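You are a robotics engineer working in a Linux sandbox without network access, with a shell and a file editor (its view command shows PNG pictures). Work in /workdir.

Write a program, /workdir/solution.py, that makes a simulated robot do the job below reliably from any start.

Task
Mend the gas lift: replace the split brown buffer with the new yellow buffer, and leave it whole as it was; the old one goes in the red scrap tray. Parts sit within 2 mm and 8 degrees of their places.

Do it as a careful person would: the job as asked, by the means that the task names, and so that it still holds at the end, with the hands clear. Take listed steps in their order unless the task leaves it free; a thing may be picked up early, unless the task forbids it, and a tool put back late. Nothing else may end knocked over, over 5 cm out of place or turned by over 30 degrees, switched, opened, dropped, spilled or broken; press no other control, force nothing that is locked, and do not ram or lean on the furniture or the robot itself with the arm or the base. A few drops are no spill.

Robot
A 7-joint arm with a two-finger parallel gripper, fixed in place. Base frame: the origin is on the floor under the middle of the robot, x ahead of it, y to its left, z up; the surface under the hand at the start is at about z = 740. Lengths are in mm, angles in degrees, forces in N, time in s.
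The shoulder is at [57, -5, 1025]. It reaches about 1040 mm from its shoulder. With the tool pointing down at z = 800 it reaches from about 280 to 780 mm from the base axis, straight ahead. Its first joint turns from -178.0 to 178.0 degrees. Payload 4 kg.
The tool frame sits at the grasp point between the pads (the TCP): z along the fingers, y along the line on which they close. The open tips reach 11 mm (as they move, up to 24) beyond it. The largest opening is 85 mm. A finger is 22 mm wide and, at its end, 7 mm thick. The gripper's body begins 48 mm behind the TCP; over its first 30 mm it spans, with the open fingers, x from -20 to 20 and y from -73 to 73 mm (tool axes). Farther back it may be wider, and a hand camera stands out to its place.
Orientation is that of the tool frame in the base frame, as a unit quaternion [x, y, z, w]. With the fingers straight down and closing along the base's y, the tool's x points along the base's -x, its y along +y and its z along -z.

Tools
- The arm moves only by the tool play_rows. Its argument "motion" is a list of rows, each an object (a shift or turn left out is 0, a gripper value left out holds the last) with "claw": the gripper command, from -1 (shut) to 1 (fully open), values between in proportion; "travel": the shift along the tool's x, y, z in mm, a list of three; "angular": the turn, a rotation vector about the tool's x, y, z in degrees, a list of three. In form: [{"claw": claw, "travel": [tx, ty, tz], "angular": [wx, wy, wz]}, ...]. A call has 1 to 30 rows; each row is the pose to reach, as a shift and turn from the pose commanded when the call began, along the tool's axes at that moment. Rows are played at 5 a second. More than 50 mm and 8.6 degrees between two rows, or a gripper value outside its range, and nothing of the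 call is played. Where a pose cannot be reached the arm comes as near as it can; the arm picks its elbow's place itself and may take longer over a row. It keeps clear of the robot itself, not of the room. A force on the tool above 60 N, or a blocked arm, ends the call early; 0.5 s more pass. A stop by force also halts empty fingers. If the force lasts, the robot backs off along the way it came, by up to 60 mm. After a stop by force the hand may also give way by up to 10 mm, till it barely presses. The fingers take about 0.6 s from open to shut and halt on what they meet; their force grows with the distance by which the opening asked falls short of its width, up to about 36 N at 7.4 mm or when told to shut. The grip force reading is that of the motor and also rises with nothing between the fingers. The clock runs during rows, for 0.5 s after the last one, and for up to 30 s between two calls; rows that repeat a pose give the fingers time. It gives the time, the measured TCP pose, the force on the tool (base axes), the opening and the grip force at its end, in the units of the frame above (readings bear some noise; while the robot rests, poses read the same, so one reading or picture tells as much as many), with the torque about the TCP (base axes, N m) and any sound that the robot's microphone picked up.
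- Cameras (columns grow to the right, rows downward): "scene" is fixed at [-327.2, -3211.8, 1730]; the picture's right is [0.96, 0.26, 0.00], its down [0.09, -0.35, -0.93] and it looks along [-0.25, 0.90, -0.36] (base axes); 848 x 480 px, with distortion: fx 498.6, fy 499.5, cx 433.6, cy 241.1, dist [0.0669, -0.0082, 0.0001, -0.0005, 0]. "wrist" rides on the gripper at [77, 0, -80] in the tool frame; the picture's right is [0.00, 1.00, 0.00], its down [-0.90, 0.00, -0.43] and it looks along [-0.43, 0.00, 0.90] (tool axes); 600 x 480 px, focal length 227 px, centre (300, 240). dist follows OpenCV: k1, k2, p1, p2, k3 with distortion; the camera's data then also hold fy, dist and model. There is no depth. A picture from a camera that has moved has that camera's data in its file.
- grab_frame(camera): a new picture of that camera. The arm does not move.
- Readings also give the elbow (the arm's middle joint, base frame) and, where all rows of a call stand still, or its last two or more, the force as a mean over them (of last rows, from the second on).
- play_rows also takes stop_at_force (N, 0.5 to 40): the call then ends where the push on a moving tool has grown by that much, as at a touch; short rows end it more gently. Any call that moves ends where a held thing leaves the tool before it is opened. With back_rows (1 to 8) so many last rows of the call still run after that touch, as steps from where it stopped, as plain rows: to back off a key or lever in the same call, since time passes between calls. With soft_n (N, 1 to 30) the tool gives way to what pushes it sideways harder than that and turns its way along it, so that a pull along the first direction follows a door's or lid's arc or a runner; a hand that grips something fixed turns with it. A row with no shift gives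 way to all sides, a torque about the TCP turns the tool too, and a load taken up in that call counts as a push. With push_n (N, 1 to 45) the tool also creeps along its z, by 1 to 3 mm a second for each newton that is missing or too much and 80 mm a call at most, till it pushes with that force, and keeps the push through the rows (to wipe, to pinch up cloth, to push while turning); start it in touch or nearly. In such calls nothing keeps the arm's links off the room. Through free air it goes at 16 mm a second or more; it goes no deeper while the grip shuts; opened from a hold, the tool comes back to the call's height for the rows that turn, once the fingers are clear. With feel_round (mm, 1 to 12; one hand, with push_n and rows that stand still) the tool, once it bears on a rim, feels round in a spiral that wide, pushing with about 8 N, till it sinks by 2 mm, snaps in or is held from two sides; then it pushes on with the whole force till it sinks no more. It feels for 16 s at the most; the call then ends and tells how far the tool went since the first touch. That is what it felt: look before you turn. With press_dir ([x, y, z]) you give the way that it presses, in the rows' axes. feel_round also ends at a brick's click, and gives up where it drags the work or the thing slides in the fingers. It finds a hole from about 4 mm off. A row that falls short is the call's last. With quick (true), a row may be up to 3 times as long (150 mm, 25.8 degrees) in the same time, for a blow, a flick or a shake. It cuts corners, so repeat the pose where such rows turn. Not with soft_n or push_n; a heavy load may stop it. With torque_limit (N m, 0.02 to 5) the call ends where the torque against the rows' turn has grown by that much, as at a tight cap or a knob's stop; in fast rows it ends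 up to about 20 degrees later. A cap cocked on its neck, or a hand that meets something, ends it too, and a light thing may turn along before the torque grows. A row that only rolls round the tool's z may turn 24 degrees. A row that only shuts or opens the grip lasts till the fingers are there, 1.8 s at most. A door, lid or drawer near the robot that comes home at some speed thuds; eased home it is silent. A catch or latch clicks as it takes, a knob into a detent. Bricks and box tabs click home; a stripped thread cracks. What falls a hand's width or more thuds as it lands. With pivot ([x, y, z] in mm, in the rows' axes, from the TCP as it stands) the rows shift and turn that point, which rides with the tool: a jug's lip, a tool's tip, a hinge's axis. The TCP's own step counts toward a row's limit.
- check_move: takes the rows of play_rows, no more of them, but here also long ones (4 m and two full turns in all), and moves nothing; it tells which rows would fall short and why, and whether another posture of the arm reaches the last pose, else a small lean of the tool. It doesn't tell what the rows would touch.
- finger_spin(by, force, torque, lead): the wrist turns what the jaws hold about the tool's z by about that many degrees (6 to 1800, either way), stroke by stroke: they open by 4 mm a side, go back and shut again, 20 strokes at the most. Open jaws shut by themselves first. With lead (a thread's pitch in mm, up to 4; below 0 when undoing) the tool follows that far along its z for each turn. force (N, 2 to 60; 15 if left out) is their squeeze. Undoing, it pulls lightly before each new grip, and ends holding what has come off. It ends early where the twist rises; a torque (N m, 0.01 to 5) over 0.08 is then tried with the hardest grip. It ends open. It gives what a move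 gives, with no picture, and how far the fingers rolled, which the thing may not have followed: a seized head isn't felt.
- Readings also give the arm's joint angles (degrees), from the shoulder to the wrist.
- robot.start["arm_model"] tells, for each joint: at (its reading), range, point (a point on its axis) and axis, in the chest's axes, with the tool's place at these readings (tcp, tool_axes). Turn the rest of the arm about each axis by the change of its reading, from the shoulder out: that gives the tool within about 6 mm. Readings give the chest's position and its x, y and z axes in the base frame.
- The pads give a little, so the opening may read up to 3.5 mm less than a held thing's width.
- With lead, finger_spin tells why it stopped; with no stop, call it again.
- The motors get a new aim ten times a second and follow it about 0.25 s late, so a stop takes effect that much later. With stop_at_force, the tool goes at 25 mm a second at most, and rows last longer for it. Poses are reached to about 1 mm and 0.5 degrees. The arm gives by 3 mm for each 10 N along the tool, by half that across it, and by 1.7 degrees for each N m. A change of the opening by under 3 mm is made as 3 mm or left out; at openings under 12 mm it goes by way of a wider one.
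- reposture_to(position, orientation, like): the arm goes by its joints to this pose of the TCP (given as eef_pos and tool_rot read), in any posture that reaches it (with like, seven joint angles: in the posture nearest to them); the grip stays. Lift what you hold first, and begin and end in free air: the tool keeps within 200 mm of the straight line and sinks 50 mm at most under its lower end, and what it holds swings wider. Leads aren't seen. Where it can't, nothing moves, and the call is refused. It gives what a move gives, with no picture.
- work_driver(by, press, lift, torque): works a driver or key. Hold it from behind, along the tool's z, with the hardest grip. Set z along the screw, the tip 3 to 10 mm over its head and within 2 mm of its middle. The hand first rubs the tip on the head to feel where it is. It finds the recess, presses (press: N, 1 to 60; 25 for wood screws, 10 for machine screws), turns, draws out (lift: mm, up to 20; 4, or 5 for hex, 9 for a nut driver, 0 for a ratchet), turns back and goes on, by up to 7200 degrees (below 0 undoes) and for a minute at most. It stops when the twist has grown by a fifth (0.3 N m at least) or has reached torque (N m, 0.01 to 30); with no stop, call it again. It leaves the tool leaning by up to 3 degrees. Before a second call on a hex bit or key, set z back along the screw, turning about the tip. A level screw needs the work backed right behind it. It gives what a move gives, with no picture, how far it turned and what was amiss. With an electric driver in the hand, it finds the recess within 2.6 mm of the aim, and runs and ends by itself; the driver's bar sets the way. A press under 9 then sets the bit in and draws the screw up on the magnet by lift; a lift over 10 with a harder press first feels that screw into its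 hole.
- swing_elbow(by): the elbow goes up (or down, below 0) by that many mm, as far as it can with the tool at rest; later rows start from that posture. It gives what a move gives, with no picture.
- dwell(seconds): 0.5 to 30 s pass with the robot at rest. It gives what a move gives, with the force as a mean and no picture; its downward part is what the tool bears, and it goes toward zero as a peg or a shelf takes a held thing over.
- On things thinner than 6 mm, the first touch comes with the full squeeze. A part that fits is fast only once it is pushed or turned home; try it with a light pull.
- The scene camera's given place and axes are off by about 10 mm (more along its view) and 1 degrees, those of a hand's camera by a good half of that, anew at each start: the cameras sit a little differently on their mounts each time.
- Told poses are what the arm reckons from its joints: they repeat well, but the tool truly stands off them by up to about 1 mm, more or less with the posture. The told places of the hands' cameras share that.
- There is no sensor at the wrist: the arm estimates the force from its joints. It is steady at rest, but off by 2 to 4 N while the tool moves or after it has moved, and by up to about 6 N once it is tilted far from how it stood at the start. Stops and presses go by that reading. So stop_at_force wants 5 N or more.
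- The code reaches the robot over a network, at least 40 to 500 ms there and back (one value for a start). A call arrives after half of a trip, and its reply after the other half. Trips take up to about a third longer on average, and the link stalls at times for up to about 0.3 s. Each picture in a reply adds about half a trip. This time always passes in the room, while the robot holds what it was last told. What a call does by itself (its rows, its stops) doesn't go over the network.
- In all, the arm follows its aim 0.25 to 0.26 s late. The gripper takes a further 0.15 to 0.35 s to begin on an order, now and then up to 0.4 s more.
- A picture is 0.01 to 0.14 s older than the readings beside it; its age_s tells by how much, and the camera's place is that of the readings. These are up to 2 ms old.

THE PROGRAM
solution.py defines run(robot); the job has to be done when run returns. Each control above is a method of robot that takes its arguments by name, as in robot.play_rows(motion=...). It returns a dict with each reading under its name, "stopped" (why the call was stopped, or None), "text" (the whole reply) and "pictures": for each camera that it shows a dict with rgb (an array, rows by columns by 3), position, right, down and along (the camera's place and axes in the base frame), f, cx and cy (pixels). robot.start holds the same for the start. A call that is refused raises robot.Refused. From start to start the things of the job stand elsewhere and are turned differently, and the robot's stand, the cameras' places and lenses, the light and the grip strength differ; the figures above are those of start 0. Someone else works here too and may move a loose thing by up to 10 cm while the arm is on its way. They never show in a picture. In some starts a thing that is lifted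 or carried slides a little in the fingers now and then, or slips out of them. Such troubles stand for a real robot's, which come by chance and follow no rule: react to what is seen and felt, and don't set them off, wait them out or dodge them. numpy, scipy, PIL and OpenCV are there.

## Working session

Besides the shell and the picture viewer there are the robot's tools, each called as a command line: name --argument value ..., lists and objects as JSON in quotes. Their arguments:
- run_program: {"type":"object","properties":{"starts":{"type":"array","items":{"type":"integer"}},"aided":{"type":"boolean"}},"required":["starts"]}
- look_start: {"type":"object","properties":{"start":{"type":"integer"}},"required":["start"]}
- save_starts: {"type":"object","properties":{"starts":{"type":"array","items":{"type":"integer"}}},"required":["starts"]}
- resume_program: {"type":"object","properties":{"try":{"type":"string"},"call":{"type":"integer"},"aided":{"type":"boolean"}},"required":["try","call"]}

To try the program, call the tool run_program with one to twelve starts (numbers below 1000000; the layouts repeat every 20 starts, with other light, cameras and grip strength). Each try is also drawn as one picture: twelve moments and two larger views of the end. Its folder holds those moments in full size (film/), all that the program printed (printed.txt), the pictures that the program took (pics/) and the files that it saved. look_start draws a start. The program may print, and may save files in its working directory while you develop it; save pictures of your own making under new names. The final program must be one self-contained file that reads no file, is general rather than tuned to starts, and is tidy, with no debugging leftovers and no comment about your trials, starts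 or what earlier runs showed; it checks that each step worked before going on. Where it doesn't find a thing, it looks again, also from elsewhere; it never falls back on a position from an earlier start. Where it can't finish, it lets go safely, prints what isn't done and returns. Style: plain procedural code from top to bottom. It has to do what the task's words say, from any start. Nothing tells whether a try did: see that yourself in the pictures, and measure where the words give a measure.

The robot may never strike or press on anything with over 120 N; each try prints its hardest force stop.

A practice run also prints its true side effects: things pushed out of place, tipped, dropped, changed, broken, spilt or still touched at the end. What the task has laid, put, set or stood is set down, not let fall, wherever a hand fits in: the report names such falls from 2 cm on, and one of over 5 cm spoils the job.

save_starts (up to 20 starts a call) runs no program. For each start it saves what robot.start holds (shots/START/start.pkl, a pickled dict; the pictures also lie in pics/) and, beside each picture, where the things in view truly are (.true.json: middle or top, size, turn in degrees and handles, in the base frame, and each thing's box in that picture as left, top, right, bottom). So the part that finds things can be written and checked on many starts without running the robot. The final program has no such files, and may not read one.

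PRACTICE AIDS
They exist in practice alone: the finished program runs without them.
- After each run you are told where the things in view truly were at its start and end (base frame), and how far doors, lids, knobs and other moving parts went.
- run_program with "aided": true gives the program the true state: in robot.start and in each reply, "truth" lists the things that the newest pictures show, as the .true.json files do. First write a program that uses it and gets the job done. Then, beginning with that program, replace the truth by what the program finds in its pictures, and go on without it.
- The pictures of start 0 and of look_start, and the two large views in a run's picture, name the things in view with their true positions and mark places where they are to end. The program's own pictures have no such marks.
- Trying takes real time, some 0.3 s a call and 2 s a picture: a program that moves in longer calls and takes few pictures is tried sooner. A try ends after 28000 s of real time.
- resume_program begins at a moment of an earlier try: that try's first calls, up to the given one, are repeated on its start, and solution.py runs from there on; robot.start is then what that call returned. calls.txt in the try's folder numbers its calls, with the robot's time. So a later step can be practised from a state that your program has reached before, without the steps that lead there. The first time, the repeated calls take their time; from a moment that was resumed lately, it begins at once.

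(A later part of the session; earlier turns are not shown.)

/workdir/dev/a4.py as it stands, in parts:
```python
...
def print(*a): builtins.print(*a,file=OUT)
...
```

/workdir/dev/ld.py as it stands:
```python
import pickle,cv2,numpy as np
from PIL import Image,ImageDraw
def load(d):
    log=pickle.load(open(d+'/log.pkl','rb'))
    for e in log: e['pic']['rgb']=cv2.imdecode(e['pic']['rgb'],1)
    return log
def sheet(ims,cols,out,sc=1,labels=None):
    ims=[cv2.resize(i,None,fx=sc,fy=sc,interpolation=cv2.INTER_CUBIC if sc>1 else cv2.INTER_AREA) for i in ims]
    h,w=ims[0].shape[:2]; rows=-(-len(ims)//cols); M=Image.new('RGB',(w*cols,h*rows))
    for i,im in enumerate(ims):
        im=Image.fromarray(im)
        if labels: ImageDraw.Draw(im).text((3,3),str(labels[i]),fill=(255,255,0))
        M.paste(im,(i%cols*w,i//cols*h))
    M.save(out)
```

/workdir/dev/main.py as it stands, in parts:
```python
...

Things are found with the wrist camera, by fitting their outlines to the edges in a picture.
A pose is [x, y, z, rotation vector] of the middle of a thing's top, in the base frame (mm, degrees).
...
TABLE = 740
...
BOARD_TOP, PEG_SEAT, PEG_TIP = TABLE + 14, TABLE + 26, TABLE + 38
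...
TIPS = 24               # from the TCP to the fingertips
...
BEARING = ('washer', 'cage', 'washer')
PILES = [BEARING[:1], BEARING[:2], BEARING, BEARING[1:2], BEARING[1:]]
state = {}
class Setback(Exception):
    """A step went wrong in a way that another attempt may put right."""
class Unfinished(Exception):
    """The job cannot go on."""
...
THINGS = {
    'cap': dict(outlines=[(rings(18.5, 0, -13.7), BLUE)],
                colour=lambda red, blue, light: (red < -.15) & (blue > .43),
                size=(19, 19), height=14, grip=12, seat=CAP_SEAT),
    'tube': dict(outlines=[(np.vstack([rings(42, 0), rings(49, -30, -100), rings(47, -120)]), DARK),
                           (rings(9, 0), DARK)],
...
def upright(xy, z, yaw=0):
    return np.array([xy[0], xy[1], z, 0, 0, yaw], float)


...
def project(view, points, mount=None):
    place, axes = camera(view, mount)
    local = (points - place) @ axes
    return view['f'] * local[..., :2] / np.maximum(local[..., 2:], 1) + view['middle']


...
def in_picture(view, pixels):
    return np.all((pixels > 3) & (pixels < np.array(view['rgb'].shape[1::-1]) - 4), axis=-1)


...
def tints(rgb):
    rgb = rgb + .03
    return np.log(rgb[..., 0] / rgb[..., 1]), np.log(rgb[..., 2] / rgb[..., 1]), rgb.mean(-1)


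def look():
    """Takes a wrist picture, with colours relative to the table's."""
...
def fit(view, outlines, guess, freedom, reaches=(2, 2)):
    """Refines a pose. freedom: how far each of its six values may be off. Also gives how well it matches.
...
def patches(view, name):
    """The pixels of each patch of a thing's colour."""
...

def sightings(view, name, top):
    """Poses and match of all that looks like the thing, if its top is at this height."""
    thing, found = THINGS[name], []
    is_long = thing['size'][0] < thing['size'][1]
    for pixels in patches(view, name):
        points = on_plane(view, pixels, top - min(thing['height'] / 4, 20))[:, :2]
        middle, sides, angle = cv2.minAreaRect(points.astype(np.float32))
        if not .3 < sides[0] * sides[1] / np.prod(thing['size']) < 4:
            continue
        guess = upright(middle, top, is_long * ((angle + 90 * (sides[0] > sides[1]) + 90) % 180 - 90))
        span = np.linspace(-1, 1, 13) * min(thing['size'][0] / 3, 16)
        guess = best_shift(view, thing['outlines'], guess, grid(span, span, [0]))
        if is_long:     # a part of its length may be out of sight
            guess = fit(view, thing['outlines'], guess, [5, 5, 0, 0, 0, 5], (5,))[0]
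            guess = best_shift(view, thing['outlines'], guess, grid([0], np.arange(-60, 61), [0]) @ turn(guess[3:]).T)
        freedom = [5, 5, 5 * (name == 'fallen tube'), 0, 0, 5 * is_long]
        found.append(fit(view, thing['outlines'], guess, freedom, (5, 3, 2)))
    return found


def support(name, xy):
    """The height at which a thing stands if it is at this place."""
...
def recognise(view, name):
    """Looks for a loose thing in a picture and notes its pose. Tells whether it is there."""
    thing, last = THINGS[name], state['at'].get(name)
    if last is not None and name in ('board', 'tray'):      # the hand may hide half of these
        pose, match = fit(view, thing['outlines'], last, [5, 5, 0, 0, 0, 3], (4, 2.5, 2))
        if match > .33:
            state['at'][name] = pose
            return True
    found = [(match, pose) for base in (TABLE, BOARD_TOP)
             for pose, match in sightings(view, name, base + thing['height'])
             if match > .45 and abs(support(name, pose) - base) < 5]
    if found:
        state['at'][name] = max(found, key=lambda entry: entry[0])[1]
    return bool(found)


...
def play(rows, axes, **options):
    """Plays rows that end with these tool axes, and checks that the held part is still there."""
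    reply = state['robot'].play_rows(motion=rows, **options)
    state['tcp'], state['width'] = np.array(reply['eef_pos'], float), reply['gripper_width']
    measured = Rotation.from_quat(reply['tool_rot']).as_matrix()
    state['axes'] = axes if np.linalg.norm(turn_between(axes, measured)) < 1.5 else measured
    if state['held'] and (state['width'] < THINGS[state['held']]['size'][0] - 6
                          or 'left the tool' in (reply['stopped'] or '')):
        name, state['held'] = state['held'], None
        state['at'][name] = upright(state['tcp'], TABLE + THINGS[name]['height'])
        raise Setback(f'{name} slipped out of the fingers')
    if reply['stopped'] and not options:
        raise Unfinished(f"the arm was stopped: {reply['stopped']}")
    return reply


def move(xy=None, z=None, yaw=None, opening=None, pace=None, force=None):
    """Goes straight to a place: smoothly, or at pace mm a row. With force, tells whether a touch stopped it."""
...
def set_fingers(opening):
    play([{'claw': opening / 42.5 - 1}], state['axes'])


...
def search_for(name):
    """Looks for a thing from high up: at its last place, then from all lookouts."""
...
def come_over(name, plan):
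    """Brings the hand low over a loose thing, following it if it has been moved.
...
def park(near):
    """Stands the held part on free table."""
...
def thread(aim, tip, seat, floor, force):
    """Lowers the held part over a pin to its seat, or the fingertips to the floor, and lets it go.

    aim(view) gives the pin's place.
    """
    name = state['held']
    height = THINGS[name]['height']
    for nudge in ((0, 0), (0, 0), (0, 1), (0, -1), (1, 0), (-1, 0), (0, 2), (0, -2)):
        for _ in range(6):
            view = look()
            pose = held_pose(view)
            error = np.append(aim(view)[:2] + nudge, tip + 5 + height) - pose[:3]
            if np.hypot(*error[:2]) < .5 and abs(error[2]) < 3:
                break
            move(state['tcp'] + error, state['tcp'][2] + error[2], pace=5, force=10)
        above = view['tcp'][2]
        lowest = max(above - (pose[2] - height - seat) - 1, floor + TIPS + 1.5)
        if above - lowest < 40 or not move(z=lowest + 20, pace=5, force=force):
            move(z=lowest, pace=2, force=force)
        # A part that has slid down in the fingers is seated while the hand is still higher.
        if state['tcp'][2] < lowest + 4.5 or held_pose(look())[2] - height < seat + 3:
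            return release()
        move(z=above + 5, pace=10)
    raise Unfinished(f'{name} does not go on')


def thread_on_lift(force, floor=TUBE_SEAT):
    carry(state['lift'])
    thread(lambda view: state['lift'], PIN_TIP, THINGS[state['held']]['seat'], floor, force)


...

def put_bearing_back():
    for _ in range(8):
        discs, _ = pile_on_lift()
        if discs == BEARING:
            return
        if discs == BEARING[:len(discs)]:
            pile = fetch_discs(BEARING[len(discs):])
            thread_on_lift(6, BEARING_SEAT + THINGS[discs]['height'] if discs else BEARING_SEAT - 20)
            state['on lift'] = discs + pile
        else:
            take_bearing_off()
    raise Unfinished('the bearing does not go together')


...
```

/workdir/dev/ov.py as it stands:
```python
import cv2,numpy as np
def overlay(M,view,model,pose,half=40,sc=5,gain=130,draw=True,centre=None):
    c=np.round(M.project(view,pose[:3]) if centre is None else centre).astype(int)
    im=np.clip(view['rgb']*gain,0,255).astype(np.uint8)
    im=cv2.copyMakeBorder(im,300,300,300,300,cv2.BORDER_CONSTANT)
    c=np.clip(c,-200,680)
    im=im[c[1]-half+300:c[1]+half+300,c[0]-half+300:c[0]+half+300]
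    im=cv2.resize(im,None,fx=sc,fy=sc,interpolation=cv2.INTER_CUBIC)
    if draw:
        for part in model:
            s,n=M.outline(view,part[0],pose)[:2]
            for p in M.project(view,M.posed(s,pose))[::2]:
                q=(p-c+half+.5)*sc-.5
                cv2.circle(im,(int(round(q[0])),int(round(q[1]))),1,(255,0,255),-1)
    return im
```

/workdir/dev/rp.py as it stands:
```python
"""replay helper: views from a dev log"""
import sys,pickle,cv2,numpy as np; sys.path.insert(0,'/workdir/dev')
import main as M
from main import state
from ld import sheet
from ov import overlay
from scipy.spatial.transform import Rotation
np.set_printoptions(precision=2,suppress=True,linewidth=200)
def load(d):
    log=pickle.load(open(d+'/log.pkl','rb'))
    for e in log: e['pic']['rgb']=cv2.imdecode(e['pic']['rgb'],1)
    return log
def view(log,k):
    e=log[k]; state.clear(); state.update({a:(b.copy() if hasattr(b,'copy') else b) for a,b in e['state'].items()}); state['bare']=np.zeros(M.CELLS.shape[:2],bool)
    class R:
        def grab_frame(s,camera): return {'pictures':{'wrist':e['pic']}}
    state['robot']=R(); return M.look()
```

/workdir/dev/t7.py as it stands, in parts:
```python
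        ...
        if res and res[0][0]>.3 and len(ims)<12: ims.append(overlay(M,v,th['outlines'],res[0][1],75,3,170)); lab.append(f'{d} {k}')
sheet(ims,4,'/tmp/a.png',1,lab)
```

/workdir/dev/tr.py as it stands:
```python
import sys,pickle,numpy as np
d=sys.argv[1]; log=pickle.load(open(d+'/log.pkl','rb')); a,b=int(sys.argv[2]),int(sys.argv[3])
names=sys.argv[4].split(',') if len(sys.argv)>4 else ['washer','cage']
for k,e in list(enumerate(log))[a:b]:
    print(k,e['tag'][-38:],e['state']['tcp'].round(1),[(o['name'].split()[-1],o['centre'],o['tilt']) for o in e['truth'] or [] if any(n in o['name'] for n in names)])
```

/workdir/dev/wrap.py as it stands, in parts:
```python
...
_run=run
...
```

run_program --starts '[2,5,13,9,11,7]' --aided true

```text
start 2: the program ran to its end; ended at 633 s after 396 calls; force stops 0; side effects: none; picture: runs/025_start2/film.png
truly, at the start (base frame, mm): yellow buffer middle [546.0, -99.0, 751.0], turned 130.0 degrees; outer tube middle [606.0, 50.0, 852.0], turned -90.0 degrees; retaining cap middle [606.0, 50.0, 920.0], turned -90.0 degrees; scrap top [697.0, -83.0, 744.0], turned -78.0 degrees
truly, at the end (base frame, mm): outer tube middle [606.0, 50.0, 852.0], turned -135.0 degrees; retaining cap middle [606.0, 50.0, 920.0], turned -90.0 degrees; split brown buffer middle [697.0, -83.0, 755.0], turned -90.0 degrees; scrap top [697.0, -83.0, 744.0], turned -78.0 degrees; red scrap tray middle [697.0, -83.0, 757.0], turned -78.0 degrees; parking board middle [594.0, 273.0, 759.0], turned -81.0 degrees; leaflet middle [857.0, 236.0, 873.0], turned -106.0 degrees
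!! Setback tube slipped out of the fingers
TEST DROP tube take_tube_off/thread_on_peg/come_over_peg/come_over/carry/tr
!! Setback tube slipped out of the fingers
!! Setback new buffer slipped out of the fingers
!! Setback washer slipped out of the fingers
!! Setback the fingers did not close on washer
!! Setback the fingers did not close on washer
The gas lift has its new buffer and is whole again; the old buffer is in the scrap tray.

start 5: the program ran to its end; ended at 384 s after 240 calls; force stops 0; side effects: none; picture: runs/025_start5/film.png
truly, at the start (base frame, mm): yellow buffer middle [546.0, 140.0, 751.0], turned -22.0 degrees; outer tube middle [656.0, 100.0, 852.0], turned -90.0 degrees; retaining cap middle [656.0, 100.0, 920.0], turned -90.0 degrees; scrap top [707.0, -37.0, 744.0], turned 10.0 degrees
truly, at the end (base frame, mm): yellow buffer middle [657.0, 100.0, 861.0], turned -82.0 degrees; bearing washer middle [640.0, 266.0, 762.0], turned -91.0 degrees; ball cage middle [694.0, 291.0, 742.0], turned -117.0 degrees; bearing washer middle [656.0, 100.0, 901.0], turned -90.0 degrees; outer tube middle [480.0, 321.0, 800.0], turned -120.0 degrees; retaining cap middle [500.0, 1.0, 747.0], turned -90.0 degrees; parking board middle [626.0, 320.0, 759.0], turned -90.0 degrees; leaflet middle [831.0, 369.0, 873.0], turned -106.0 degrees; red scrap tray middle [707.0, -37.0, 757.0], turned 10.0 degrees
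TEST DROP ('washer', 'cage') take_bearing_off/park_pile/thread_on_peg/come_over_peg/come_
!! Setback ('washer', 'cage') slipped out of the fingers
!! Unfinished cage does not stay in sight
Stopped because cage does not stay in sight. Not done: put bearing back, put tube back, put cap back, press cap home.

start 13: the program ran to its end; ended at 280 s after 198 calls; force stops 0; side effects: none; picture: runs/025_start13/film.png
truly, at the start (base frame, mm): yellow buffer middle [434.0, -72.0, 751.0], turned 158.0 degrees; outer tube middle [556.0, 0.0, 852.0], turned -90.0 degrees; retaining cap middle [556.0, 0.0, 920.0], turned -90.0 degrees; scrap top [655.0, -147.0, 744.0], turned -101.0 degrees
truly, at the end (base frame, mm): yellow buffer middle [434.0, -72.0, 751.0], turned 158.0 degrees; bearing washer middle [556.0, 0.0, 901.0], turned -91.0 degrees; ball cage middle [556.0, 0.0, 904.0], turned -91.0 degrees; bearing washer middle [374.0, 192.0, 741.0], turned 148.0 degrees; outer tube middle [402.0, 216.0, 801.0], turned 135.0 degrees; retaining cap middle [380.0, 60.0, 747.0], turned -90.0 degrees; split brown buffer middle [556.0, 0.0, 861.0], turned -90.0 degrees; parking board middle [549.0, 233.0, 759.0], turned -90.0 degrees
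TEST DROP tube take_tube_off/thread_on_peg/come_over_peg/come_over/carry/tr
!! Setback tube slipped out of the fingers
!! Unfinished tube does not go on
Stopped because tube does not go on. Not done: take tube off, park tube, take bearing off, scrap old buffer, fit new buffer, put bearing back, put tube back, put cap back, press cap home.

start 9: the program ran to its end; ended at 371 s after 259 calls; force stops 0; side effects: none; picture: runs/025_start9/film.png
truly, at the start (base frame, mm): yellow buffer middle [700.0, 29.0, 751.0], turned -25.0 degrees; outer tube middle [606.0, 150.0, 852.0], turned -90.0 degrees; retaining cap middle [606.0, 150.0, 920.0], turned -90.0 degrees; scrap top [454.0, 40.0, 744.0], turned -33.0 degrees
truly, at the end (base frame, mm): yellow buffer middle [607.0, 150.0, 861.0], turned -25.0 degrees; bearing washer middle [654.0, 276.0, 741.0], turned 161.0 degrees; ball cage middle [628.0, 295.0, 742.0], turned -71.0 degrees; bearing washer middle [606.0, 150.0, 901.0], turned -90.0 degrees; outer tube middle [420.0, 381.0, 800.0], turned -90.0 degrees; retaining cap middle [440.0, 239.0, 747.0], turned -90.0 degrees; split brown buffer middle [455.0, 43.0, 755.0], turned -105.0 degrees; scrap top [454.0, 40.0, 744.0], turned -33.0 degrees; red scrap tray middle [454.0, 40.0, 757.0], turned -33.0 degrees; parking board middle [576.0, 370.0, 759.0], turned -90.0 degrees
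TEST DROP ('washer', 'cage') take_bearing_off/park_pile/thread_on_peg/come_over_peg/come_
!! Setback ('washer', 'cage') slipped out of the fingers
!! Unfinished cage does not stay in sight
Stopped because cage does not stay in sight. Not done: put bearing back, put tube back, put cap back, press cap home.

start 11: the program ran to its end; ended at 479 s after 324 calls; force stops 0; side effects: none; picture: runs/025_start11/film.png
truly, at the start (base frame, mm): yellow buffer middle [647.0, -72.0, 751.0], turned 121.0 degrees; outer tube middle [556.0, 150.0, 852.0], turned -90.0 degrees; retaining cap middle [556.0, 150.0, 920.0], turned -90.0 degrees; scrap top [429.0, -10.0, 744.0], turned -124.0 degrees
truly, at the end (base frame, mm): outer tube middle [556.0, 150.0, 852.0], turned -102.0 degrees; retaining cap middle [556.0, 150.0, 920.0], turned -90.0 degrees; split brown buffer middle [430.0, -9.0, 755.0], turned -105.0 degrees; scrap top [429.0, -10.0, 744.0], turned -124.0 degrees; red scrap tray middle [429.0, -10.0, 757.0], turned -124.0 degrees; parking board middle [526.0, 372.0, 759.0], turned -90.0 degrees; leaflet middle [835.0, 381.0, 873.0], turned -95.0 degrees
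TEST DROP tube take_tube_off/thread_on_peg/come_over_peg/come_over/carry/tr
!! Setback tube slipped out of the fingers
!! Setback washer slipped out of the fingers
The gas lift has its new buffer and is whole again; the old buffer is in the scrap tray.

start 7: the program ran to its end; ended at 436 s after 259 calls; force stops 0; side effects: none; picture: runs/025_start7/film.png
truly, at the start (base frame, mm): yellow buffer middle [405.0, 73.0, 751.0], turned -37.0 degrees; outer tube middle [556.0, 150.0, 852.0], turned -90.0 degrees; retaining cap middle [556.0, 150.0, 920.0], turned -90.0 degrees; scrap top [604.0, -99.0, 744.0], turned -160.0 degrees; red scrap tray middle [604.0, -99.0, 757.0], turned -160.0 degrees; parking board middle [526.0, 370.0, 759.0], turned -90.0 degrees
truly, at the end (base frame, mm): yellow buffer middle [556.0, 150.0, 861.0], turned -42.0 degrees; bearing washer middle [556.0, 150.0, 901.0], turned -91.0 degrees; ball cage middle [556.0, 150.0, 904.0], turned -92.0 degrees; bearing washer middle [562.0, 237.0, 741.0], turned -41.0 degrees; outer tube middle [380.0, 381.0, 800.0], turned -135.0 degrees; retaining cap middle [380.0, 200.0, 747.0], turned -90.0 degrees; split brown buffer middle [605.0, -101.0, 755.0], turned -90.0 degrees; scrap top [604.0, -99.0, 744.0], turned -160.0 degrees; parking board middle [526.0, 370.0, 759.0], turned -90.0 degrees; leaflet middle [798.0, 403.0, 873.0], turned -76.0 degrees; red scrap tray middle [604.0, -99.0, 757.0], turned -160.0 degrees
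TEST DROP tube take_tube_off/thread_on_peg/come_over_peg/come_over/carry/tr
!! Setback tube slipped out of the fingers
!! Unfinished the arm was stopped: stopped in row 1: the held thing left the tool; the commanded pose is now the measured one
Stopped because the arm was stopped: stopped in row 1: the held thing left the tool; the commanded pose is now the measured one. Not done: put bearing back, put tube back, put cap back, press cap home.
```

```bash
cd /workdir && f(){ grep -v -E 'clear_yaw' | cut -c1-185 | sed 's/travel\/move/tm/; s/put_bearing_back/pbb/; s/thread_on_lift/tol/'; }; echo == 2; grep -n -B5 -A3 -E '^!!' runs/025_start2/log.txt | f | head -70; echo == 7;  grep -B12 -E '^!! Unf' runs/025_start7/log.txt | f; echo == 11;  grep -B10 -E '^!! Setback washer' runs/025_start11/log.txt | f
```

```text
== 2
60-  take_tube_off/move 86.0 [606.4, 49.1, 897.0] F [1.9, 2.4, -5.1] w 48.8 g 29.1  
61-PIC 15 take_tube_off
62-   > held_pose ('tube', [605.77, 49.99, 921.42], 'grasp', [0.35, 0.5, 24.14], [0.43])
63-  take_tube_off 96.8 [606.5, 49.1, 897.1] F [1.8, 2.6, -5.1] w 48.8 g 29.1  
64-  thread_on_peg/come_over_peg/come_over/carry/tm 98.3 [606.9, 49.2, 961.7] F [1.5, 0.2, -1.3] w 4.8 g 2.8 stopped in row 5: the held thing left the tool; the commande 
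65:!! Setback tube slipped out of the fingers
66-  back_off/set_fingers 99.5 [606.9, 49.4, 962.1] F [2.4, 0.1, -1.6] w 45.6 g 0.0  
67-  back_off/move 100.3 [606.7, 49.3, 974.5] F [1.9, 0.2, -1.8] w 45.6 g 0.0  
68-  take_tube_off/fetch/is_seated/look_at_lift/tm 101.7 [605.8, 50.0, 975.7] F [0.9, -0.6, -2.0] w 67.6 g 0.0  
--
78-   > held_pose ('tube', [605.29, 50.62, 921.01], 'grasp', [-0.48, 0.47, 24.09], [0.4, 0.26])
79-  take_tube_off 121.1 [607.1, 49.8, 896.8] F [1.3, -0.4, -3.8] w 48.8 g 29.1  
80-  thread_on_peg/come_over_peg/come_over/carry/tm 124.2 [606.9, 49.6, 1077.2] F [1.9, -1.3, -4.9] w 48.8 g 28.8  
81-TEST DROP tube
82-  thread_on_peg/come_over_peg/come_over/carry/tm 128.4 [591.5, 159.8, 1077.2] F [-0.1, 0.2, -1.7] w 0.0 g 22.5  {'heard': 'thud, thud'}
83:!! Setback tube slipped out of the fingers
84-  back_off/set_fingers 129.8 [591.5, 159.8, 1077.2] F [-0.1, 0.3, -1.6] w 45.6 g 0.1  
85-  back_off/move 130.6 [591.5, 159.8, 1077.2] F [-0.1, 0.2, -1.6] w 45.6 g 0.1  
86-  take_tube_off/fetch/set_fingers 131.9 [591.5, 159.8, 1077.2] F [-0.1, 0.3, -1.7] w 67.6 g 0.0  
--
265-  fit_new_buffer/put_on_lift/fetch/take/move 322.6 [546.9, -99.6, 768.9] F [1.6, -2.0, 0.2] w 42.0 g 0.0  
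266-  fit_new_buffer/put_on_lift/fetch/take/set_fingers 324.5 [547.0, -99.6, 769.1] F [1.7, -1.9, 0.2] w 23.6 g 28.7  
267-PIC 55 fit_new_buffer/put_on_lift/fetch/take
268-   > take ('new buffer', 'grasp', [0.24, 0.11, -7.26], 'vs', [-0.3, 0.12, -7.26], [0.83])
269-  fit_new_buffer/put_on_lift/tol/carry/tm 326.6 [546.4, -99.1, 869.8] F [1.4, -2.3, -0.5] w 0.0 g 19.6 stopped in row 7: the held thing left the tool; the comman
270:!! Setback new buffer slipped out of the fingers
271-  back_off/set_fingers 328.0 [546.6, -99.3, 869.9] F [1.5, -1.7, -0.4] w 45.6 g 0.0  
272-  back_off/move 329.6 [545.6, -98.8, 975.5] F [1.9, -0.4, -3.2] w 45.6 g 0.1  
273-  fit_new_buffer/put_on_lift/fetch/set_fingers 330.9 [545.8, -99.2, 974.2] F [0.7, -0.5, -0.9] w 42.4 g 0.0  
--
371-  pbb/fetch_discs/fetch/take/move 426.7 [392.3, 206.1, 763.2] F [1.1, -0.9, -0.6] w 42.0 g 0.4 stopped in row 10: the force on the tool changed by as much  
372-  pbb/fetch_discs/fetch/take/set_fingers 428.1 [392.8, 206.5, 765.5] F [-0.2, 0.3, 5.1] w 23.9 g 29.1  
373-PIC 78 pbb/fetch_discs/fetch/take
374-   > take ('washer', 'grasp', [-0.08, -0.37, -22.72], 'vs', [-1.07, -0.74, -22.72], [0.89])
375-  pbb/tol/carry/tm 429.4 [391.9, 206.0, 803.5] F [1.7, 0.0, -1.9] w 0.0 g 22.1 stopped in row 3: the held thing left the tool; the commande 
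376:!! Setback washer slipped out of the fingers
377-  back_off/set_fingers 430.6 [391.8, 206.3, 803.7] F [1.8, 0.4, -1.6] w 45.6 g 0.0  
378-  back_off/move 432.4 [391.5, 205.7, 975.4] F [1.0, 0.4, -0.7] w 45.6 g 0.1  
379-  pbb/pile_on_lift/look_at_lift/tm 437.8 [526.1, 107.5, 975.3] F [0.2, -0.4, -0.8] w 42.4 g 0.0  
--
397-PIC 82 pbb/fetch_discs/fetch/come_over
398-   > recognise ('washer', True, [404.58, 206.62, 742.5, 0.0, 0.0, 0.0], [0.39, 0.2, 0.43, 0.19, 0.28, 0.26, 0.24, 0.33])
399-  pbb/fetch_discs/fetch/take/move 460.7 [405.7, 206.9, 770.8] F [1.7, 0.1, -1.4] w 42.4 g 0.1  
400-  pbb/fetch_discs/fetch/take/move 463.6 [406.3, 206.5, 763.2] F [0.6, -0.3, 0.0] w 42.4 g 0.1 stopped in row 12: the force on the tool changed by as much  
401-  pbb/fetch_discs/fetch/take/set_fingers 465.3 [406.6, 207.3, 767.4] F [2.0, 0.4, 8.6] w 0.0 g 18.9  
402:!! Setback the fingers did not close on washer
403-  back_off/set_fingers 466.9 [406.5, 207.1, 767.4] F [2.4, 0.8, 1.3] w 44.8 g 0.1  
404-  back_off/move 469.0 [405.1, 206.2, 971.1] F [1.3, 0.3, -0.3] w 44.8 g 0.0  
405-  pbb/pile_on_lift/look_at_lift/tm 469.8 [405.0, 206.3, 975.3] F [1.9, -1.1, -2.4] w 44.8 g 0.0  
--
420-PIC 85 pbb/fetch_discs/fetch/come_over
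421-   > recognise ('washer', True, [414.28, 206.97, 742.5, 0.0, 0.0, 0.0], [0.35, 0.16, 0.27, 0.29, 0.16, 0.36, 0.2, 0.22])
422-  pbb/fetch_discs/fetch/take/move 496.2 [416.4, 208.0, 773.9] F [0.5, -0.9, 5.7] w 42.0 g 0.1  
423-  pbb/fetch_discs/fetch/take/move 497.9 [416.1, 208.4, 773.8] F [0.7, 0.1, 2.9] w 42.0 g 0.1 stopped in row 5: the force on the tool changed by as much a 
424-  pbb/fetch_discs/fetch/take/set_fingers 499.1 [415.5, 207.7, 774.3] F [0.2, 0.6, 2.3] w 0.0 g 19.3  
425:!! Setback the fingers did not close on washer
426-  back_off/set_fingers 500.3 [415.5, 207.5, 774.4] F [1.1, -0.3, 2.5] w 44.8 g 0.0  
427-  back_off/move 502.3 [414.8, 207.2, 974.5] F [1.9, -0.3, -1.4] w 44.8 g 0.0  
428-  pbb/pile_on_lift/look_at_lift/tm 507.8 [535.5, 108.3, 974.8] F [0.8, -0.9, -0.7] w 42.0 g 0.1  
== 7
  pbb/fetch_discs/fetch/come_over/tm 421.5 [529.3, 236.8, 1069.0] F [0.8, -2.5, 0.5] w 42.0 g 0.1  
  pbb/fetch_discs/fetch/come_over/tm 423.0 [529.2, 235.2, 974.3] F [0.2, -0.7, 1.7] w 42.0 g 0.0  
PIC 73 pbb/fetch_discs/fetch/come_over
   > recognise ('washer', True, [529.07, 237.52, 742.5, 0.0, 0.0, 0.0], [0.65, 0.47, 0.27, 0.36, 0.69, 0.41, 0.4, 0.35])
  pbb/fetch_discs/fetch/come_over/move 425.6 [528.2, 236.2, 787.7] F [1.0, -1.0, 0.7] w 42.0 g 0.1  
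PIC 74 pbb/fetch_discs/fetch/come_over
   > recognise ('washer', True, [530.14, 236.01, 742.5, 0.0, 0.0, 0.0], [0.7, 0.32])
  pbb/fetch_discs/fetch/take/move 427.4 [529.5, 235.3, 770.8] F [1.5, -1.9, 1.5] w 42.0 g 0.0  
  pbb/fetch_discs/fetch/take/move 430.9 [529.7, 235.1, 762.2] F [0.6, -1.4, 2.2] w 41.6 g 0.0 stopped in row 14: the force on the tool changed by as much  
  pbb/fetch_discs/fetch/take/set_fingers 432.6 [529.6, 235.5, 763.9] F [0.6, -1.0, 3.1] w 0.0 g 27.8 stopped in row 1: the held thing left the tool; the commande 
!! Unfinished the arm was stopped: stopped in row 1: the held thing left the tool; the commanded pose is now the measured one
== 11
PIC 78 pbb/fetch_discs/fetch/take
   > take ('washer', 'grasp', [-0.51, -0.17, -20.9], 'vs', [-0.55, -1.07, -20.9], [0.68])
  pbb/tol/carry/tm 393.5 [507.0, 363.6, 957.1] F [1.3, 0.1, -1.7] w 23.2 g 44.9  
  pbb/tol/carry/tm 397.0 [556.1, 148.6, 958.1] F [0.7, 0.7, -2.2] w 23.2 g 44.8  
PIC 79 pbb/tol/thread
   > held_pose ('washer', [555.77, 148.07, 937.32], 'grasp', [0.04, -0.28, -20.9], [0.67])
  pbb/tol/thread/move 398.2 [555.7, 149.9, 951.4] F [0.7, 0.9, -2.8] w 23.2 g 44.7  
PIC 80 pbb/tol/thread
   > held_pose ('washer', [555.69, 148.72, 930.75], 'grasp', [0.08, -0.31, -20.9], [0.63])
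  pbb/tol/thread/move 400.4 [555.9, 149.4, 942.2] F [2.8, 0.1, -0.6] w 8.0 g 44.3 stopped in row 7: the force on the tool changed by as much a 
!! Setback washer slipped out of the fingers
```

```bash
cd /workdir && f(){ grep -v -E 'clear_yaw' | cut -c1-185 | sed 's/travel\/move/tm/; s/put_bearing_back/pbb/; s/thread_on_lift/tol/'; }; echo == 13; sed -n '/TEST DROP/,$p' runs/025_start13/log.txt | grep -n -E 'thread|board' | f | head -40; cd dev; python tr.py ../runs/025_start13 28 40 tube,board,washer | cut -c1-240; echo == 9; grep -E "recognise \('cage" ../runs/025_start9/log.txt | head -12 | cut -c1-170;  echo == 5; grep -E "recognise \('cage" ../runs/025_start5/log.txt | head -12 | cut -c1-170
```

```text
== 13
2:  thread_on_peg/come_over_peg/come_over/carry/tm 104.8 [539.2, 125.2, 1075.9] F [0.4, -2.2, 2.3] w 0.0 g 24.7  {'heard': 'thud, thud'}
84:  thread_on_peg/come_over_peg/come_over/carry/tm 196.8 [381.6, 213.5, 930.1] F [0.4, -0.8, -1.8] w 47.4 g 33.5  
85:  thread_on_peg/come_over_peg/come_over/carry/tm 199.4 [526.4, 218.0, 929.4] F [0.2, -0.2, -1.0] w 47.4 g 33.4  
86:PIC 31 take_tube_off/thread_on_peg/come_over_peg/come_over
87:   > recognise ('board', True, [549.47, 237.15, 754.0, 0.0, 0.0, -0.45], [0.06, 0.74, 0.75, 0.33, 0.35])
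88:  thread_on_peg/come_over_peg/come_over/carry/tm 200.7 [549.5, 238.3, 929.7] F [1.0, -1.0, -1.6] w 47.4 g 33.2  
89:PIC 32 take_tube_off/thread_on_peg/come_over_peg/come_over
90:   > recognise ('board', True, [549.8, 237.14, 754.0, 0.0, 0.0, -0.28], [0.61])
91:  take_tube_off/thread_on_peg/come_over_peg/come_over/move 201.8 [550.3, 238.6, 890.5] F [0.1, 0.9, -1.2] w 47.4 g 32.9  
92:PIC 33 take_tube_off/thread_on_peg/come_over_peg/come_over
93:   > recognise ('board', True, [549.75, 236.68, 754.0, 0.0, 0.0, -0.31], [0.54])
94:PIC 34 take_tube_off/thread_on_peg/thread
96:   > recognise ('board', True, [549.61, 236.73, 754.0, 0.0, 0.0, -0.59], [0.55])
97:  take_tube_off/thread_on_peg/thread/move 203.5 [550.0, 234.6, 876.9] F [0.1, 0.4, -1.5] w 47.4 g 33.2  
98:PIC 35 take_tube_off/thread_on_peg/thread
100:   > recognise ('board', True, [549.42, 237.03, 754.0, 0.0, 0.0, -0.58], [0.56])
101:  take_tube_off/thread_on_peg/thread/move 204.5 [549.0, 235.2, 877.2] F [0.0, -0.4, -1.7] w 47.4 g 33.8  
102:PIC 36 take_tube_off/thread_on_peg/thread
104:   > recognise ('board', True, [549.37, 236.69, 754.0, 0.0, 0.0, -0.43], [0.55])
105:  take_tube_off/thread_on_peg/thread/move 205.4 [549.8, 234.6, 875.4] F [0.9, -0.5, -1.4] w 47.4 g 33.6  
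106:PIC 37 take_tube_off/thread_on_peg/thread
108:   > recognise ('board', True, [549.59, 236.91, 754.0, 0.0, 0.0, -0.45], [0.55])
109:  take_tube_off/thread_on_peg/thread/move 206.5 [549.2, 235.5, 877.0] F [0.3, 0.2, -2.0] w 47.4 g 34.0  
110:PIC 38 take_tube_off/thread_on_peg/thread
112:   > recognise ('board', True, [549.31, 236.77, 754.0, 0.0, 0.0, -0.48], [0.55])
113:  take_tube_off/thread_on_peg/thread/move 207.5 [549.9, 234.6, 876.9] F [0.7, 0.1, -2.1] w 47.4 g 33.8  
114:PIC 39 take_tube_off/thread_on_peg/thread
116:   > recognise ('board', True, [549.19, 236.71, 754.0, 0.0, 0.0, -0.52], [0.55])
117:  take_tube_off/thread_on_peg/thread/move 208.4 [548.8, 235.6, 876.8] F [1.0, -0.2, -2.3] w 47.4 g 33.8  
118:  take_tube_off/thread_on_peg/thread/move 211.0 [549.0, 234.9, 862.7] F [0.9, -1.6, -0.2] w 47.4 g 33.6 stopped in row 10: the force on the tool changed by as much  
119:PIC 40 take_tube_off/thread_on_peg/thread
121:  take_tube_off/thread_on_peg/thread/move 212.2 [548.8, 234.8, 882.2] F [-0.9, 0.3, -2.2] w 47.4 g 33.7  
122:PIC 41 take_tube_off/thread_on_peg/thread
124:   > recognise ('board', True, [549.3, 236.72, 754.0, 0.0, 0.0, -0.42], [0.56])
125:  take_tube_off/thread_on_peg/thread/move 213.4 [550.1, 235.2, 876.0] F [-0.4, -0.6, -0.7] w 47.4 g 33.2  
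126:PIC 42 take_tube_off/thread_on_peg/thread
128:   > recognise ('board', True, [549.27, 236.98, 754.0, 0.0, 0.0, -0.62], [0.55])
129:  take_tube_off/thread_on_peg/thread/move 214.4 [548.8, 235.1, 876.7] F [0.3, -0.7, -0.7] w 47.4 g 33.5  
130:PIC 43 take_tube_off/thread_on_peg/thread
132:   > recognise ('board', True, [549.58, 236.9, 754.0, 0.0, 0.0, -0.36], [0.55])
28 take_tube_off/fetch/come_over [380.5 204.6 975.4] [('tube', [380.0, 211.0, 802.0], 4), ('board', [550.0, 238.0, 759.0], 0)]
29 take_tube_off/fetch/come_over [382.2 213.5 905.1] [('tube', [380.0, 211.0, 802.0], 4), ('board', [550.0, 238.0, 759.0], 0)]
30 take_tube_off/fetch/take [381.9 213.2 837.2] [('tube', [381.0, 210.0, 802.0], 4), ('board', [550.0, 238.0, 759.0], 0)]
31 /thread_on_peg/come_over_peg/come_over [526.4 218.  929.4] [('washer', [375.0, 193.0, 741.0], 0), ('tube', [526.0, 215.0, 894.0], 4), ('board', [550.0, 238.0, 759.0], 0)]
32 /thread_on_peg/come_over_peg/come_over [549.5 238.3 929.7] [('washer', [375.0, 193.0, 741.0], 0), ('tube', [549.0, 235.0, 895.0], 4), ('board', [550.0, 238.0, 759.0], 0)]
33 /thread_on_peg/come_over_peg/come_over [550.3 238.6 890.5] [('washer', [375.0, 193.0, 741.0], 0), ('tube', [549.0, 235.0, 854.0], 4), ('board', [550.0, 238.0, 759.0], 0)]
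34 take_tube_off/thread_on_peg/thread [549.6 237.1 889.8] [('washer', [375.0, 193.0, 741.0], 0), ('tube', [549.0, 235.0, 854.0], 4), ('board', [550.0, 238.0, 759.0], 0)]
35 take_tube_off/thread_on_peg/thread [550.  234.6 876.9] [('washer', [375.0, 193.0, 741.0], 0), ('tube', [550.0, 232.0, 841.0], 4), ('board', [550.0, 238.0, 759.0], 0)]
36 take_tube_off/thread_on_peg/thread [549.  235.2 877.2] [('washer', [375.0, 193.0, 741.0], 0), ('tube', [549.0, 232.0, 841.0], 4), ('board', [550.0, 238.0, 759.0], 0)]
37 take_tube_off/thread_on_peg/thread [549.8 234.6 875.4] [('washer', [375.0, 193.0, 741.0], 0), ('tube', [549.0, 232.0, 840.0], 4), ('board', [550.0, 238.0, 759.0], 0)]
38 take_tube_off/thread_on_peg/thread [549.2 235.5 877. ] [('washer', [375.0, 193.0, 741.0], 0), ('tube', [549.0, 232.0, 841.0], 4), ('board', [550.0, 238.0, 759.0], 0)]
39 take_tube_off/thread_on_peg/thread [549.9 234.6 876.9] [('washer', [375.0, 193.0, 741.0], 0), ('tube', [550.0, 232.0, 841.0], 4), ('board', [550.0, 238.0, 759.0], 0)]
== 9
   > recognise ('cage', False, None, [])
   > recognise ('cage', False, None, [0.34, 0.3])
   > recognise ('cage', True, [625.84, 296.14, 744.0, 0.0, 0.0, 0.0], [1.0, 0.49, 1.0, 0.48])
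   > recognise ('cage', False, [625.84, 296.14, 744.0, 0.0, 0.0, 0.0], [0.24, 0.43, 0.24])
   > recognise ('cage', False, None, [0.3, 0.37])
   > recognise ('cage', False, None, [])
   > recognise ('cage', False, None, [])
   > recognise ('cage', False, None, [0.33, 0.31])
   > recognise ('cage', True, [626.64, 296.35, 744.0, 0.0, 0.0, 0.0], [1.0, 0.48, 1.0, 0.52])
   > recognise ('cage', False, [626.64, 296.35, 744.0, 0.0, 0.0, 0.0], [0.34, 0.28, 0.27])
   > recognise ('cage', False, None, [0.42, 0.38])
   > recognise ('cage', False, None, [])
== 5
   > recognise ('cage', False, None, [0.38, 0.28])
   > recognise ('cage', True, [688.44, 90.53, 744.0, 0.0, 0.0, 0.0], [0.45, 0.46])
   > recognise ('cage', True, [659.99, 139.21, 744.0, 0.0, 0.0, 0.0], [0.51, 0.39])
   > recognise ('cage', False, [659.99, 139.21, 744.0, 0.0, 0.0, 0.0], [0.42, 0.45])
   > recognise ('cage', False, None, [])
   > recognise ('cage', False, None, [0.29, 0.31])
   > recognise ('cage', False, None, [0.31, 0.3])
   > recognise ('cage', True, [687.42, 88.9, 744.0, 0.0, 0.0, 0.0], [0.49, 0.37])
   > recognise ('cage', False, [687.42, 88.9, 744.0, 0.0, 0.0, 0.0], [0.41, 0.41])
   > recognise ('cage', False, None, [0.3, 0.31])
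   > recognise ('cage', False, None, [])
   > recognise ('cage', False, None, [0.36, 0.32])
```

```bash
cd /workdir/dev && cat > v.py <<'E'
from rp import *
ims=[];lab=[]
for s in (9,5):
    log=load(f'../runs/025_start{s}'); n=0
    for k,e in enumerate(log):
        w=[o for o in e['truth'] or [] if 'cage' in o['name'] and o['centre'][2]<762]
        if not w: continue
        v=view(log,k); c=np.array(w[0]['centre'],float); px=M.project(v,c)
        if not M.in_picture(v,px): continue
        n+=1
        if n>6: continue
        p=M.upright(c,c[2]+2); ol=M.THINGS['cage']['outlines']
        q,m=M.fit(v,ol,p,[3,3,0,0,0,0],(3,2)); sg=[(round(b,2),(a[:2]-c[:2]).round(1)) for a,b in M.sightings(v,'cage',744)]
        ims.append(overlay(M,v,ol,q,22,5,130)); lab.append(f"{s}:{k} d{np.linalg.norm(v['place']-c):.0f} t{w[0]['tilt']} m{m:.2f}")
        print(s,k,round(m,2),(q[:2]-c[:2]).round(1),sg,[len(x) for x in M.patches(v,'cage')])
sheet(ims,6,'/tmp/a.png',1,lab)
E
python v.py
```

```text
9 30 0.97 [-1.8  1. ] [(np.float64(0.97), array([-1.8,  1. ])), (np.float64(0.29), array([  77.7, -276.8]))] [223, 119]
9 31 0.96 [-2.1  0.8] [(np.float64(0.95), array([-2.1,  0.8])), (np.float64(0.29), array([  77.3, -277. ]))] [147, 108]
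9 32 0.55 [-1.7  0.5] [(np.float64(0.56), array([-1.7,  0.5])), (np.float64(0.64), array([  79.8, -284.3]))] [501, 522]
9 39 0.95 [-2.  1.] [] [32, 29, 22, 23, 2721]
9 40 0.94 [-1.6  0.8] [(np.float64(0.94), array([-1.6,  0.8]))] [176, 2748]
9 41 0.99 [-2.1  0.8] [(np.float64(0.98), array([-2.1,  0.8]))] [204, 2750]
5 36 0.68 [ 0.  -1.7] [(np.float64(0.44), array([-143.6, -154.7]))] [271, 30]
5 37 0.76 [ 0.6 -1.9] [(np.float64(0.48), array([-146.9, -152.3])), (np.float64(0.77), array([ 0.6, -1.9]))] [1257, 312]
5 38 0.36 [ 0.7 -1.8] [(np.float64(0.3), array([-132.1, -158.3])), (np.float64(0.35), array([ 0.7, -1.7]))] [2047, 305]
5 39 0.66 [ 1.1 -1.6] [(np.float64(0.66), array([ 1.1, -1.6]))] [233, 2132]
5 44 1.0 [ 1.4 -1.7] [(np.float64(1.0), array([ 1.4, -1.7]))] [173, 400]
5 45 0.87 [ 1.1 -1.8] [(np.float64(0.88), array([ 1.1, -1.9]))] [421]
```

View /tmp/a.png

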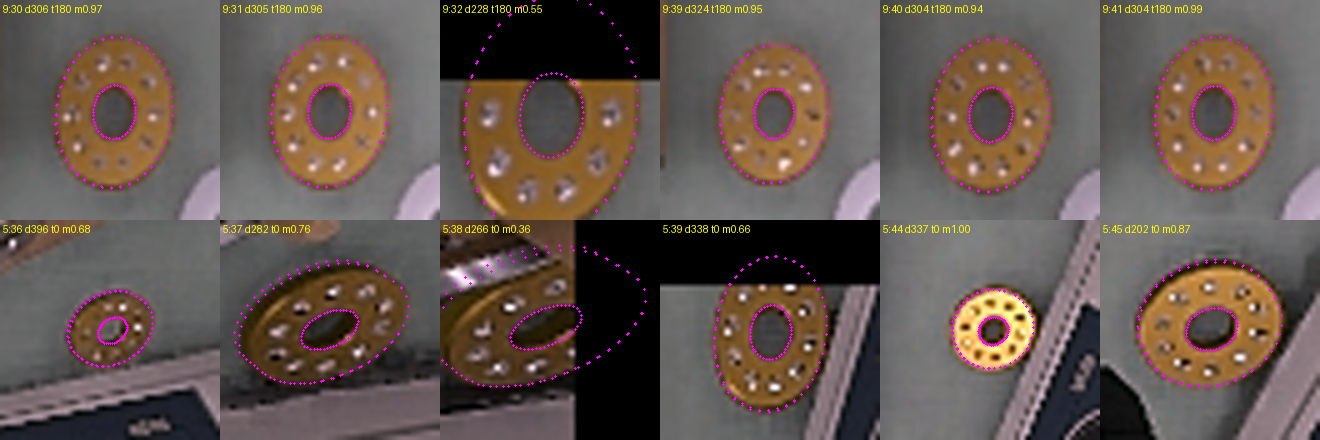

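```bash
cd /workdir/dev && grep -B4 -E "recognise \('cage', False, \[625" ../runs/025_start9/log.txt | cut -c1-170; k=$(grep -B1 -E "recognise \('cage', False, \[625" ../runs/025_start9/log.txt | head -1 | cut -d' ' -f2); cat > v.py <<E
from rp import *
log=load('../runs/025_start9'); k=$k
v=view(log,k); m=M.THINGS['cage']['colour'](*M.tints(cv2.GaussianBlur(v['rgb'],(0,0),.8)))
print(M.project(v,np.array([626,296,744.])),[(len(p),p.mean(0)) for p in M.patches(v,'cage')])
sheet([log[k]['pic']['rgb'],np.dstack([m*255]*3).astype(np.uint8)],2,'/tmp/a.png',1)
E
python v.py
```

```text
   > clear_yaw ([625.84, 296.14, 772.0], -15)
  put_bearing_back/fetch_discs/fetch/come_over/travel/move 271.1 [626.5, 294.6, 1070.7] F [0.0, -1.0, 2.0] w 42.6 g 0.1  
  put_bearing_back/fetch_discs/fetch/come_over/travel/move 273.3 [626.4, 295.7, 973.5] F [0.4, 0.4, 2.2] w 42.6 g 0.0  
PIC 58 put_bearing_back/fetch_discs/fetch/come_over
   > recognise ('cage', False, [625.84, 296.14, 744.0, 0.0, 0.0, 0.0], [0.24, 0.43, 0.24])
--
   > clear_yaw ([625.86, 295.85, 772.0], -15)
  put_bearing_back/fetch_discs/fetch/come_over/travel/move 312.0 [626.8, 294.5, 1070.6] F [0.8, 0.3, 1.8] w 42.6 g 0.1  
  put_bearing_back/fetch_discs/fetch/come_over/travel/move 313.5 [626.7, 294.6, 974.9] F [0.1, 0.3, 1.4] w 42.6 g 0.0  
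PIC 70 put_bearing_back/fetch_discs/fetch/come_over
   > recognise ('cage', False, [625.86, 295.85, 744.0, 0.0, 0.0, 0.0], [0.08, 0.36, 0.38])
--
   > clear_yaw ([625.85, 296.15, 772.0], -15)
  put_bearing_back/fetch_discs/fetch/come_over/travel/move 332.4 [626.7, 294.8, 1070.8] F [0.6, -0.2, 0.8] w 42.6 g 0.0  
  put_bearing_back/fetch_discs/fetch/come_over/travel/move 333.8 [626.8, 295.0, 974.9] F [1.2, 1.1, 0.2] w 42.6 g 0.1  
PIC 76 put_bearing_back/fetch_discs/fetch/come_over
   > recognise ('cage', False, [625.85, 296.15, 744.0, 0.0, 0.0, 0.0], [0.35, 0.34, 0.33])
[299.66 189.28] [(786, array([137.94, 236.69])), (43, array([464. , 476.4]))]
```

View /tmp/a.png

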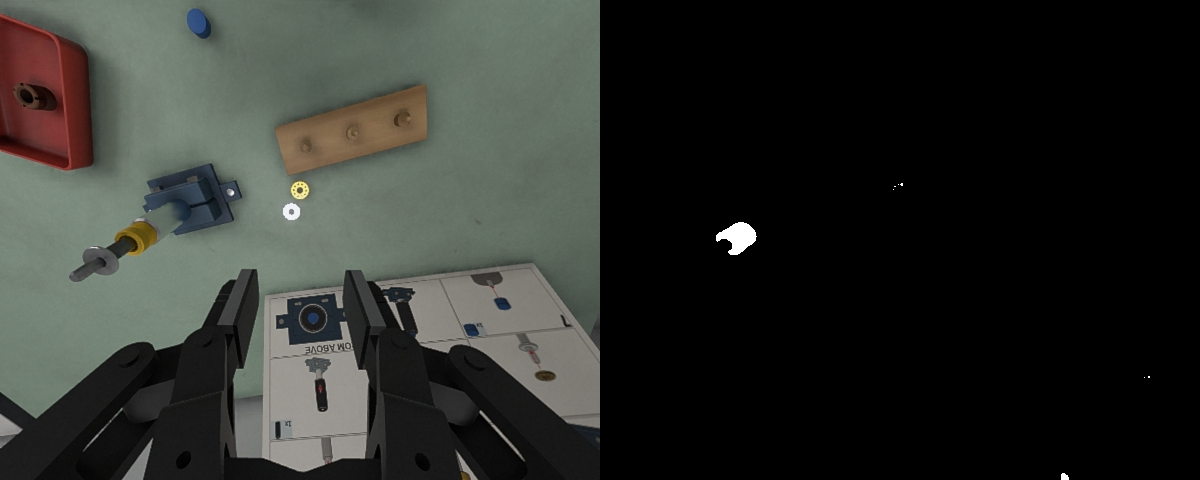

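```bash
cd /workdir/dev && python - <<'E'
s=open('main.py').read()
def rep(a,b,n=1):
    global s
    assert s.count(a)==n,(a,s.count(a))
    s=s.replace(a,b)
rep('''        freedom = [5, 5, 5 * (name == 'fallen tube'), 0, 0, 5 * is_long]
        found.append(fit(view, thing['outlines'], guess, freedom, (5, 3, 2)))
''','''        found.append(fit(view, thing['outlines'], guess, freedom_of(name), (5, 3, 2)))
''')
rep('''def sightings(view, name, top):''','''def freedom_of(name):
    width, length = THINGS[name]['size']
    return [5, 5, 5 * (name == 'fallen tube'), 0, 0, 4 * (length > width)]


def sightings(view, name, top):''')
rep('''    if last is not None and name in ('board', 'tray'):      # the hand may hide half of these
        pose, match = fit(view, thing['outlines'], last, [5, 5, 0, 0, 0, 3], (4, 2.5, 2))
        if match > .33:
            state['at'][name] = pose
            return True
    found = [(match, pose) for base in (TABLE, BOARD_TOP)
             for pose, match in sightings(view, name, base + thing['height'])
             if match > .45 and abs(support(name, pose) - base) < 5]
''','''    if last is not None:
        pose, match = fit(view, thing['outlines'], last, freedom_of(name), (4, 2.5, 2))
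        if match > (.33 if name in ('board', 'tray') else .7):      # the hand may hide half of a large thing
            state['at'][name] = pose
            return True
    found = [(match, pose) for base in (TABLE, BOARD_TOP)
             for pose, match in sightings(view, name, base + thing['height'])
             if match > (.66 if name in BEARING else .45) and abs(support(name, pose) - base) < 5]
''')
rep('''    if state['held'] and (state['width'] < THINGS[state['held']]['size'][0] - 6
                          or 'left the tool' in (reply['stopped'] or '')):
''','''    lost = 'left the tool' in (reply['stopped'] or '')
    if state['held'] and (lost or state['width'] < THINGS[state['held']]['size'][0] - 6):
''')
rep('''    if reply['stopped'] and not options:''','''    if reply['stopped'] and not (options or lost):''')
rep('''        move(z=above + 5, pace=10)
    raise Unfinished(f'{name} does not go on')
''','''        move(z=above + 5, pace=10)
    if name in PILES:
        raise Unfinished('the bearing discs do not go on')
    park(state['tcp'])      # gripped afresh, it may sit straighter
    raise Setback(f'{name} does not go on')
''')
open('main.py','w').write(s)
E
cat > mk.py <<'E'
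"""python mk.py RUN PIC testfile : builds solution.py for resume_program at picture PIC"""
import sys,pickle,base64,zlib
d,k=sys.argv[1],int(sys.argv[2]); log=pickle.load(open(f'/workdir/runs/{d}/log.pkl','rb'))
st=dict(log[k]['state'],bare=log[-1]['bare'])
calls=[l.split()[0] for l in open(f'/workdir/runs/{d}/calls.txt') if 'grab_frame' in l]
src=open('/workdir/dev/main.py').read()+open('/workdir/dev/wrap.py').read()
src+=f"\nimport base64,zlib\n_ST=_pk.loads(zlib.decompress(base64.b64decode({base64.b64encode(zlib.compress(pickle.dumps(st)))!r})))\n"
src+=open(sys.argv[3]).read()+"\ndef _run(robot):\n    state.update(_ST); state['robot']=robot; test()\n"
open('/workdir/solution.py','w').write(src); print('call',calls[k],log[k]['tag'])
E
cat > x1.py <<'E'
def test():
    res={}
    for rep in range(4):
      for op,rise in ((30,0),(30,.8),(30,1.6),(42,1.7)):
        name='washer'; set_fingers(op)
        if not recognise(look(),name): search_for(name); come_over(name,lambda p:(p[:3],p[2]+45,state['yaw']))
        pose=state['at'][name]
        move(pose,pose[2]+TIPS+5,pace=8); 
        move(z=pose[2]+TIPS-12,pace=1,force=5); z0=state['tcp'][2]
        if rise: move(z=z0+rise,pace=1)
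        z1=state['tcp'][2]; r=play([{'claw':-1}],state['axes']); z2=state['tcp'][2]; w=state['width']
        r2=state['robot'].play_rows(motion=[{'travel':[0,0,-8*i]} for i in range(1,4)]); state['tcp']=np.array(r2['eef_pos'],float)
        print(op,rise,'z',z0,z1,z2,'F',r['wrist_force'][2],'w',w,r2['gripper_width'],[o['tilt'] for o in state['robot'].grab_frame(camera='wrist')['truth'] if 'washer' in o['name'] and o['centre'][2]<800])
        if r2['gripper_width']>20: move(z=z2+1,pace=3)
        set_fingers(42); move(z=pose[2]+45)
E
python mk.py 025_start7 74 x1.py; cd ..; python -c "import solution"
```

```text
call 254 put_bearing_back/fetch_discs/fetch/come_over
```

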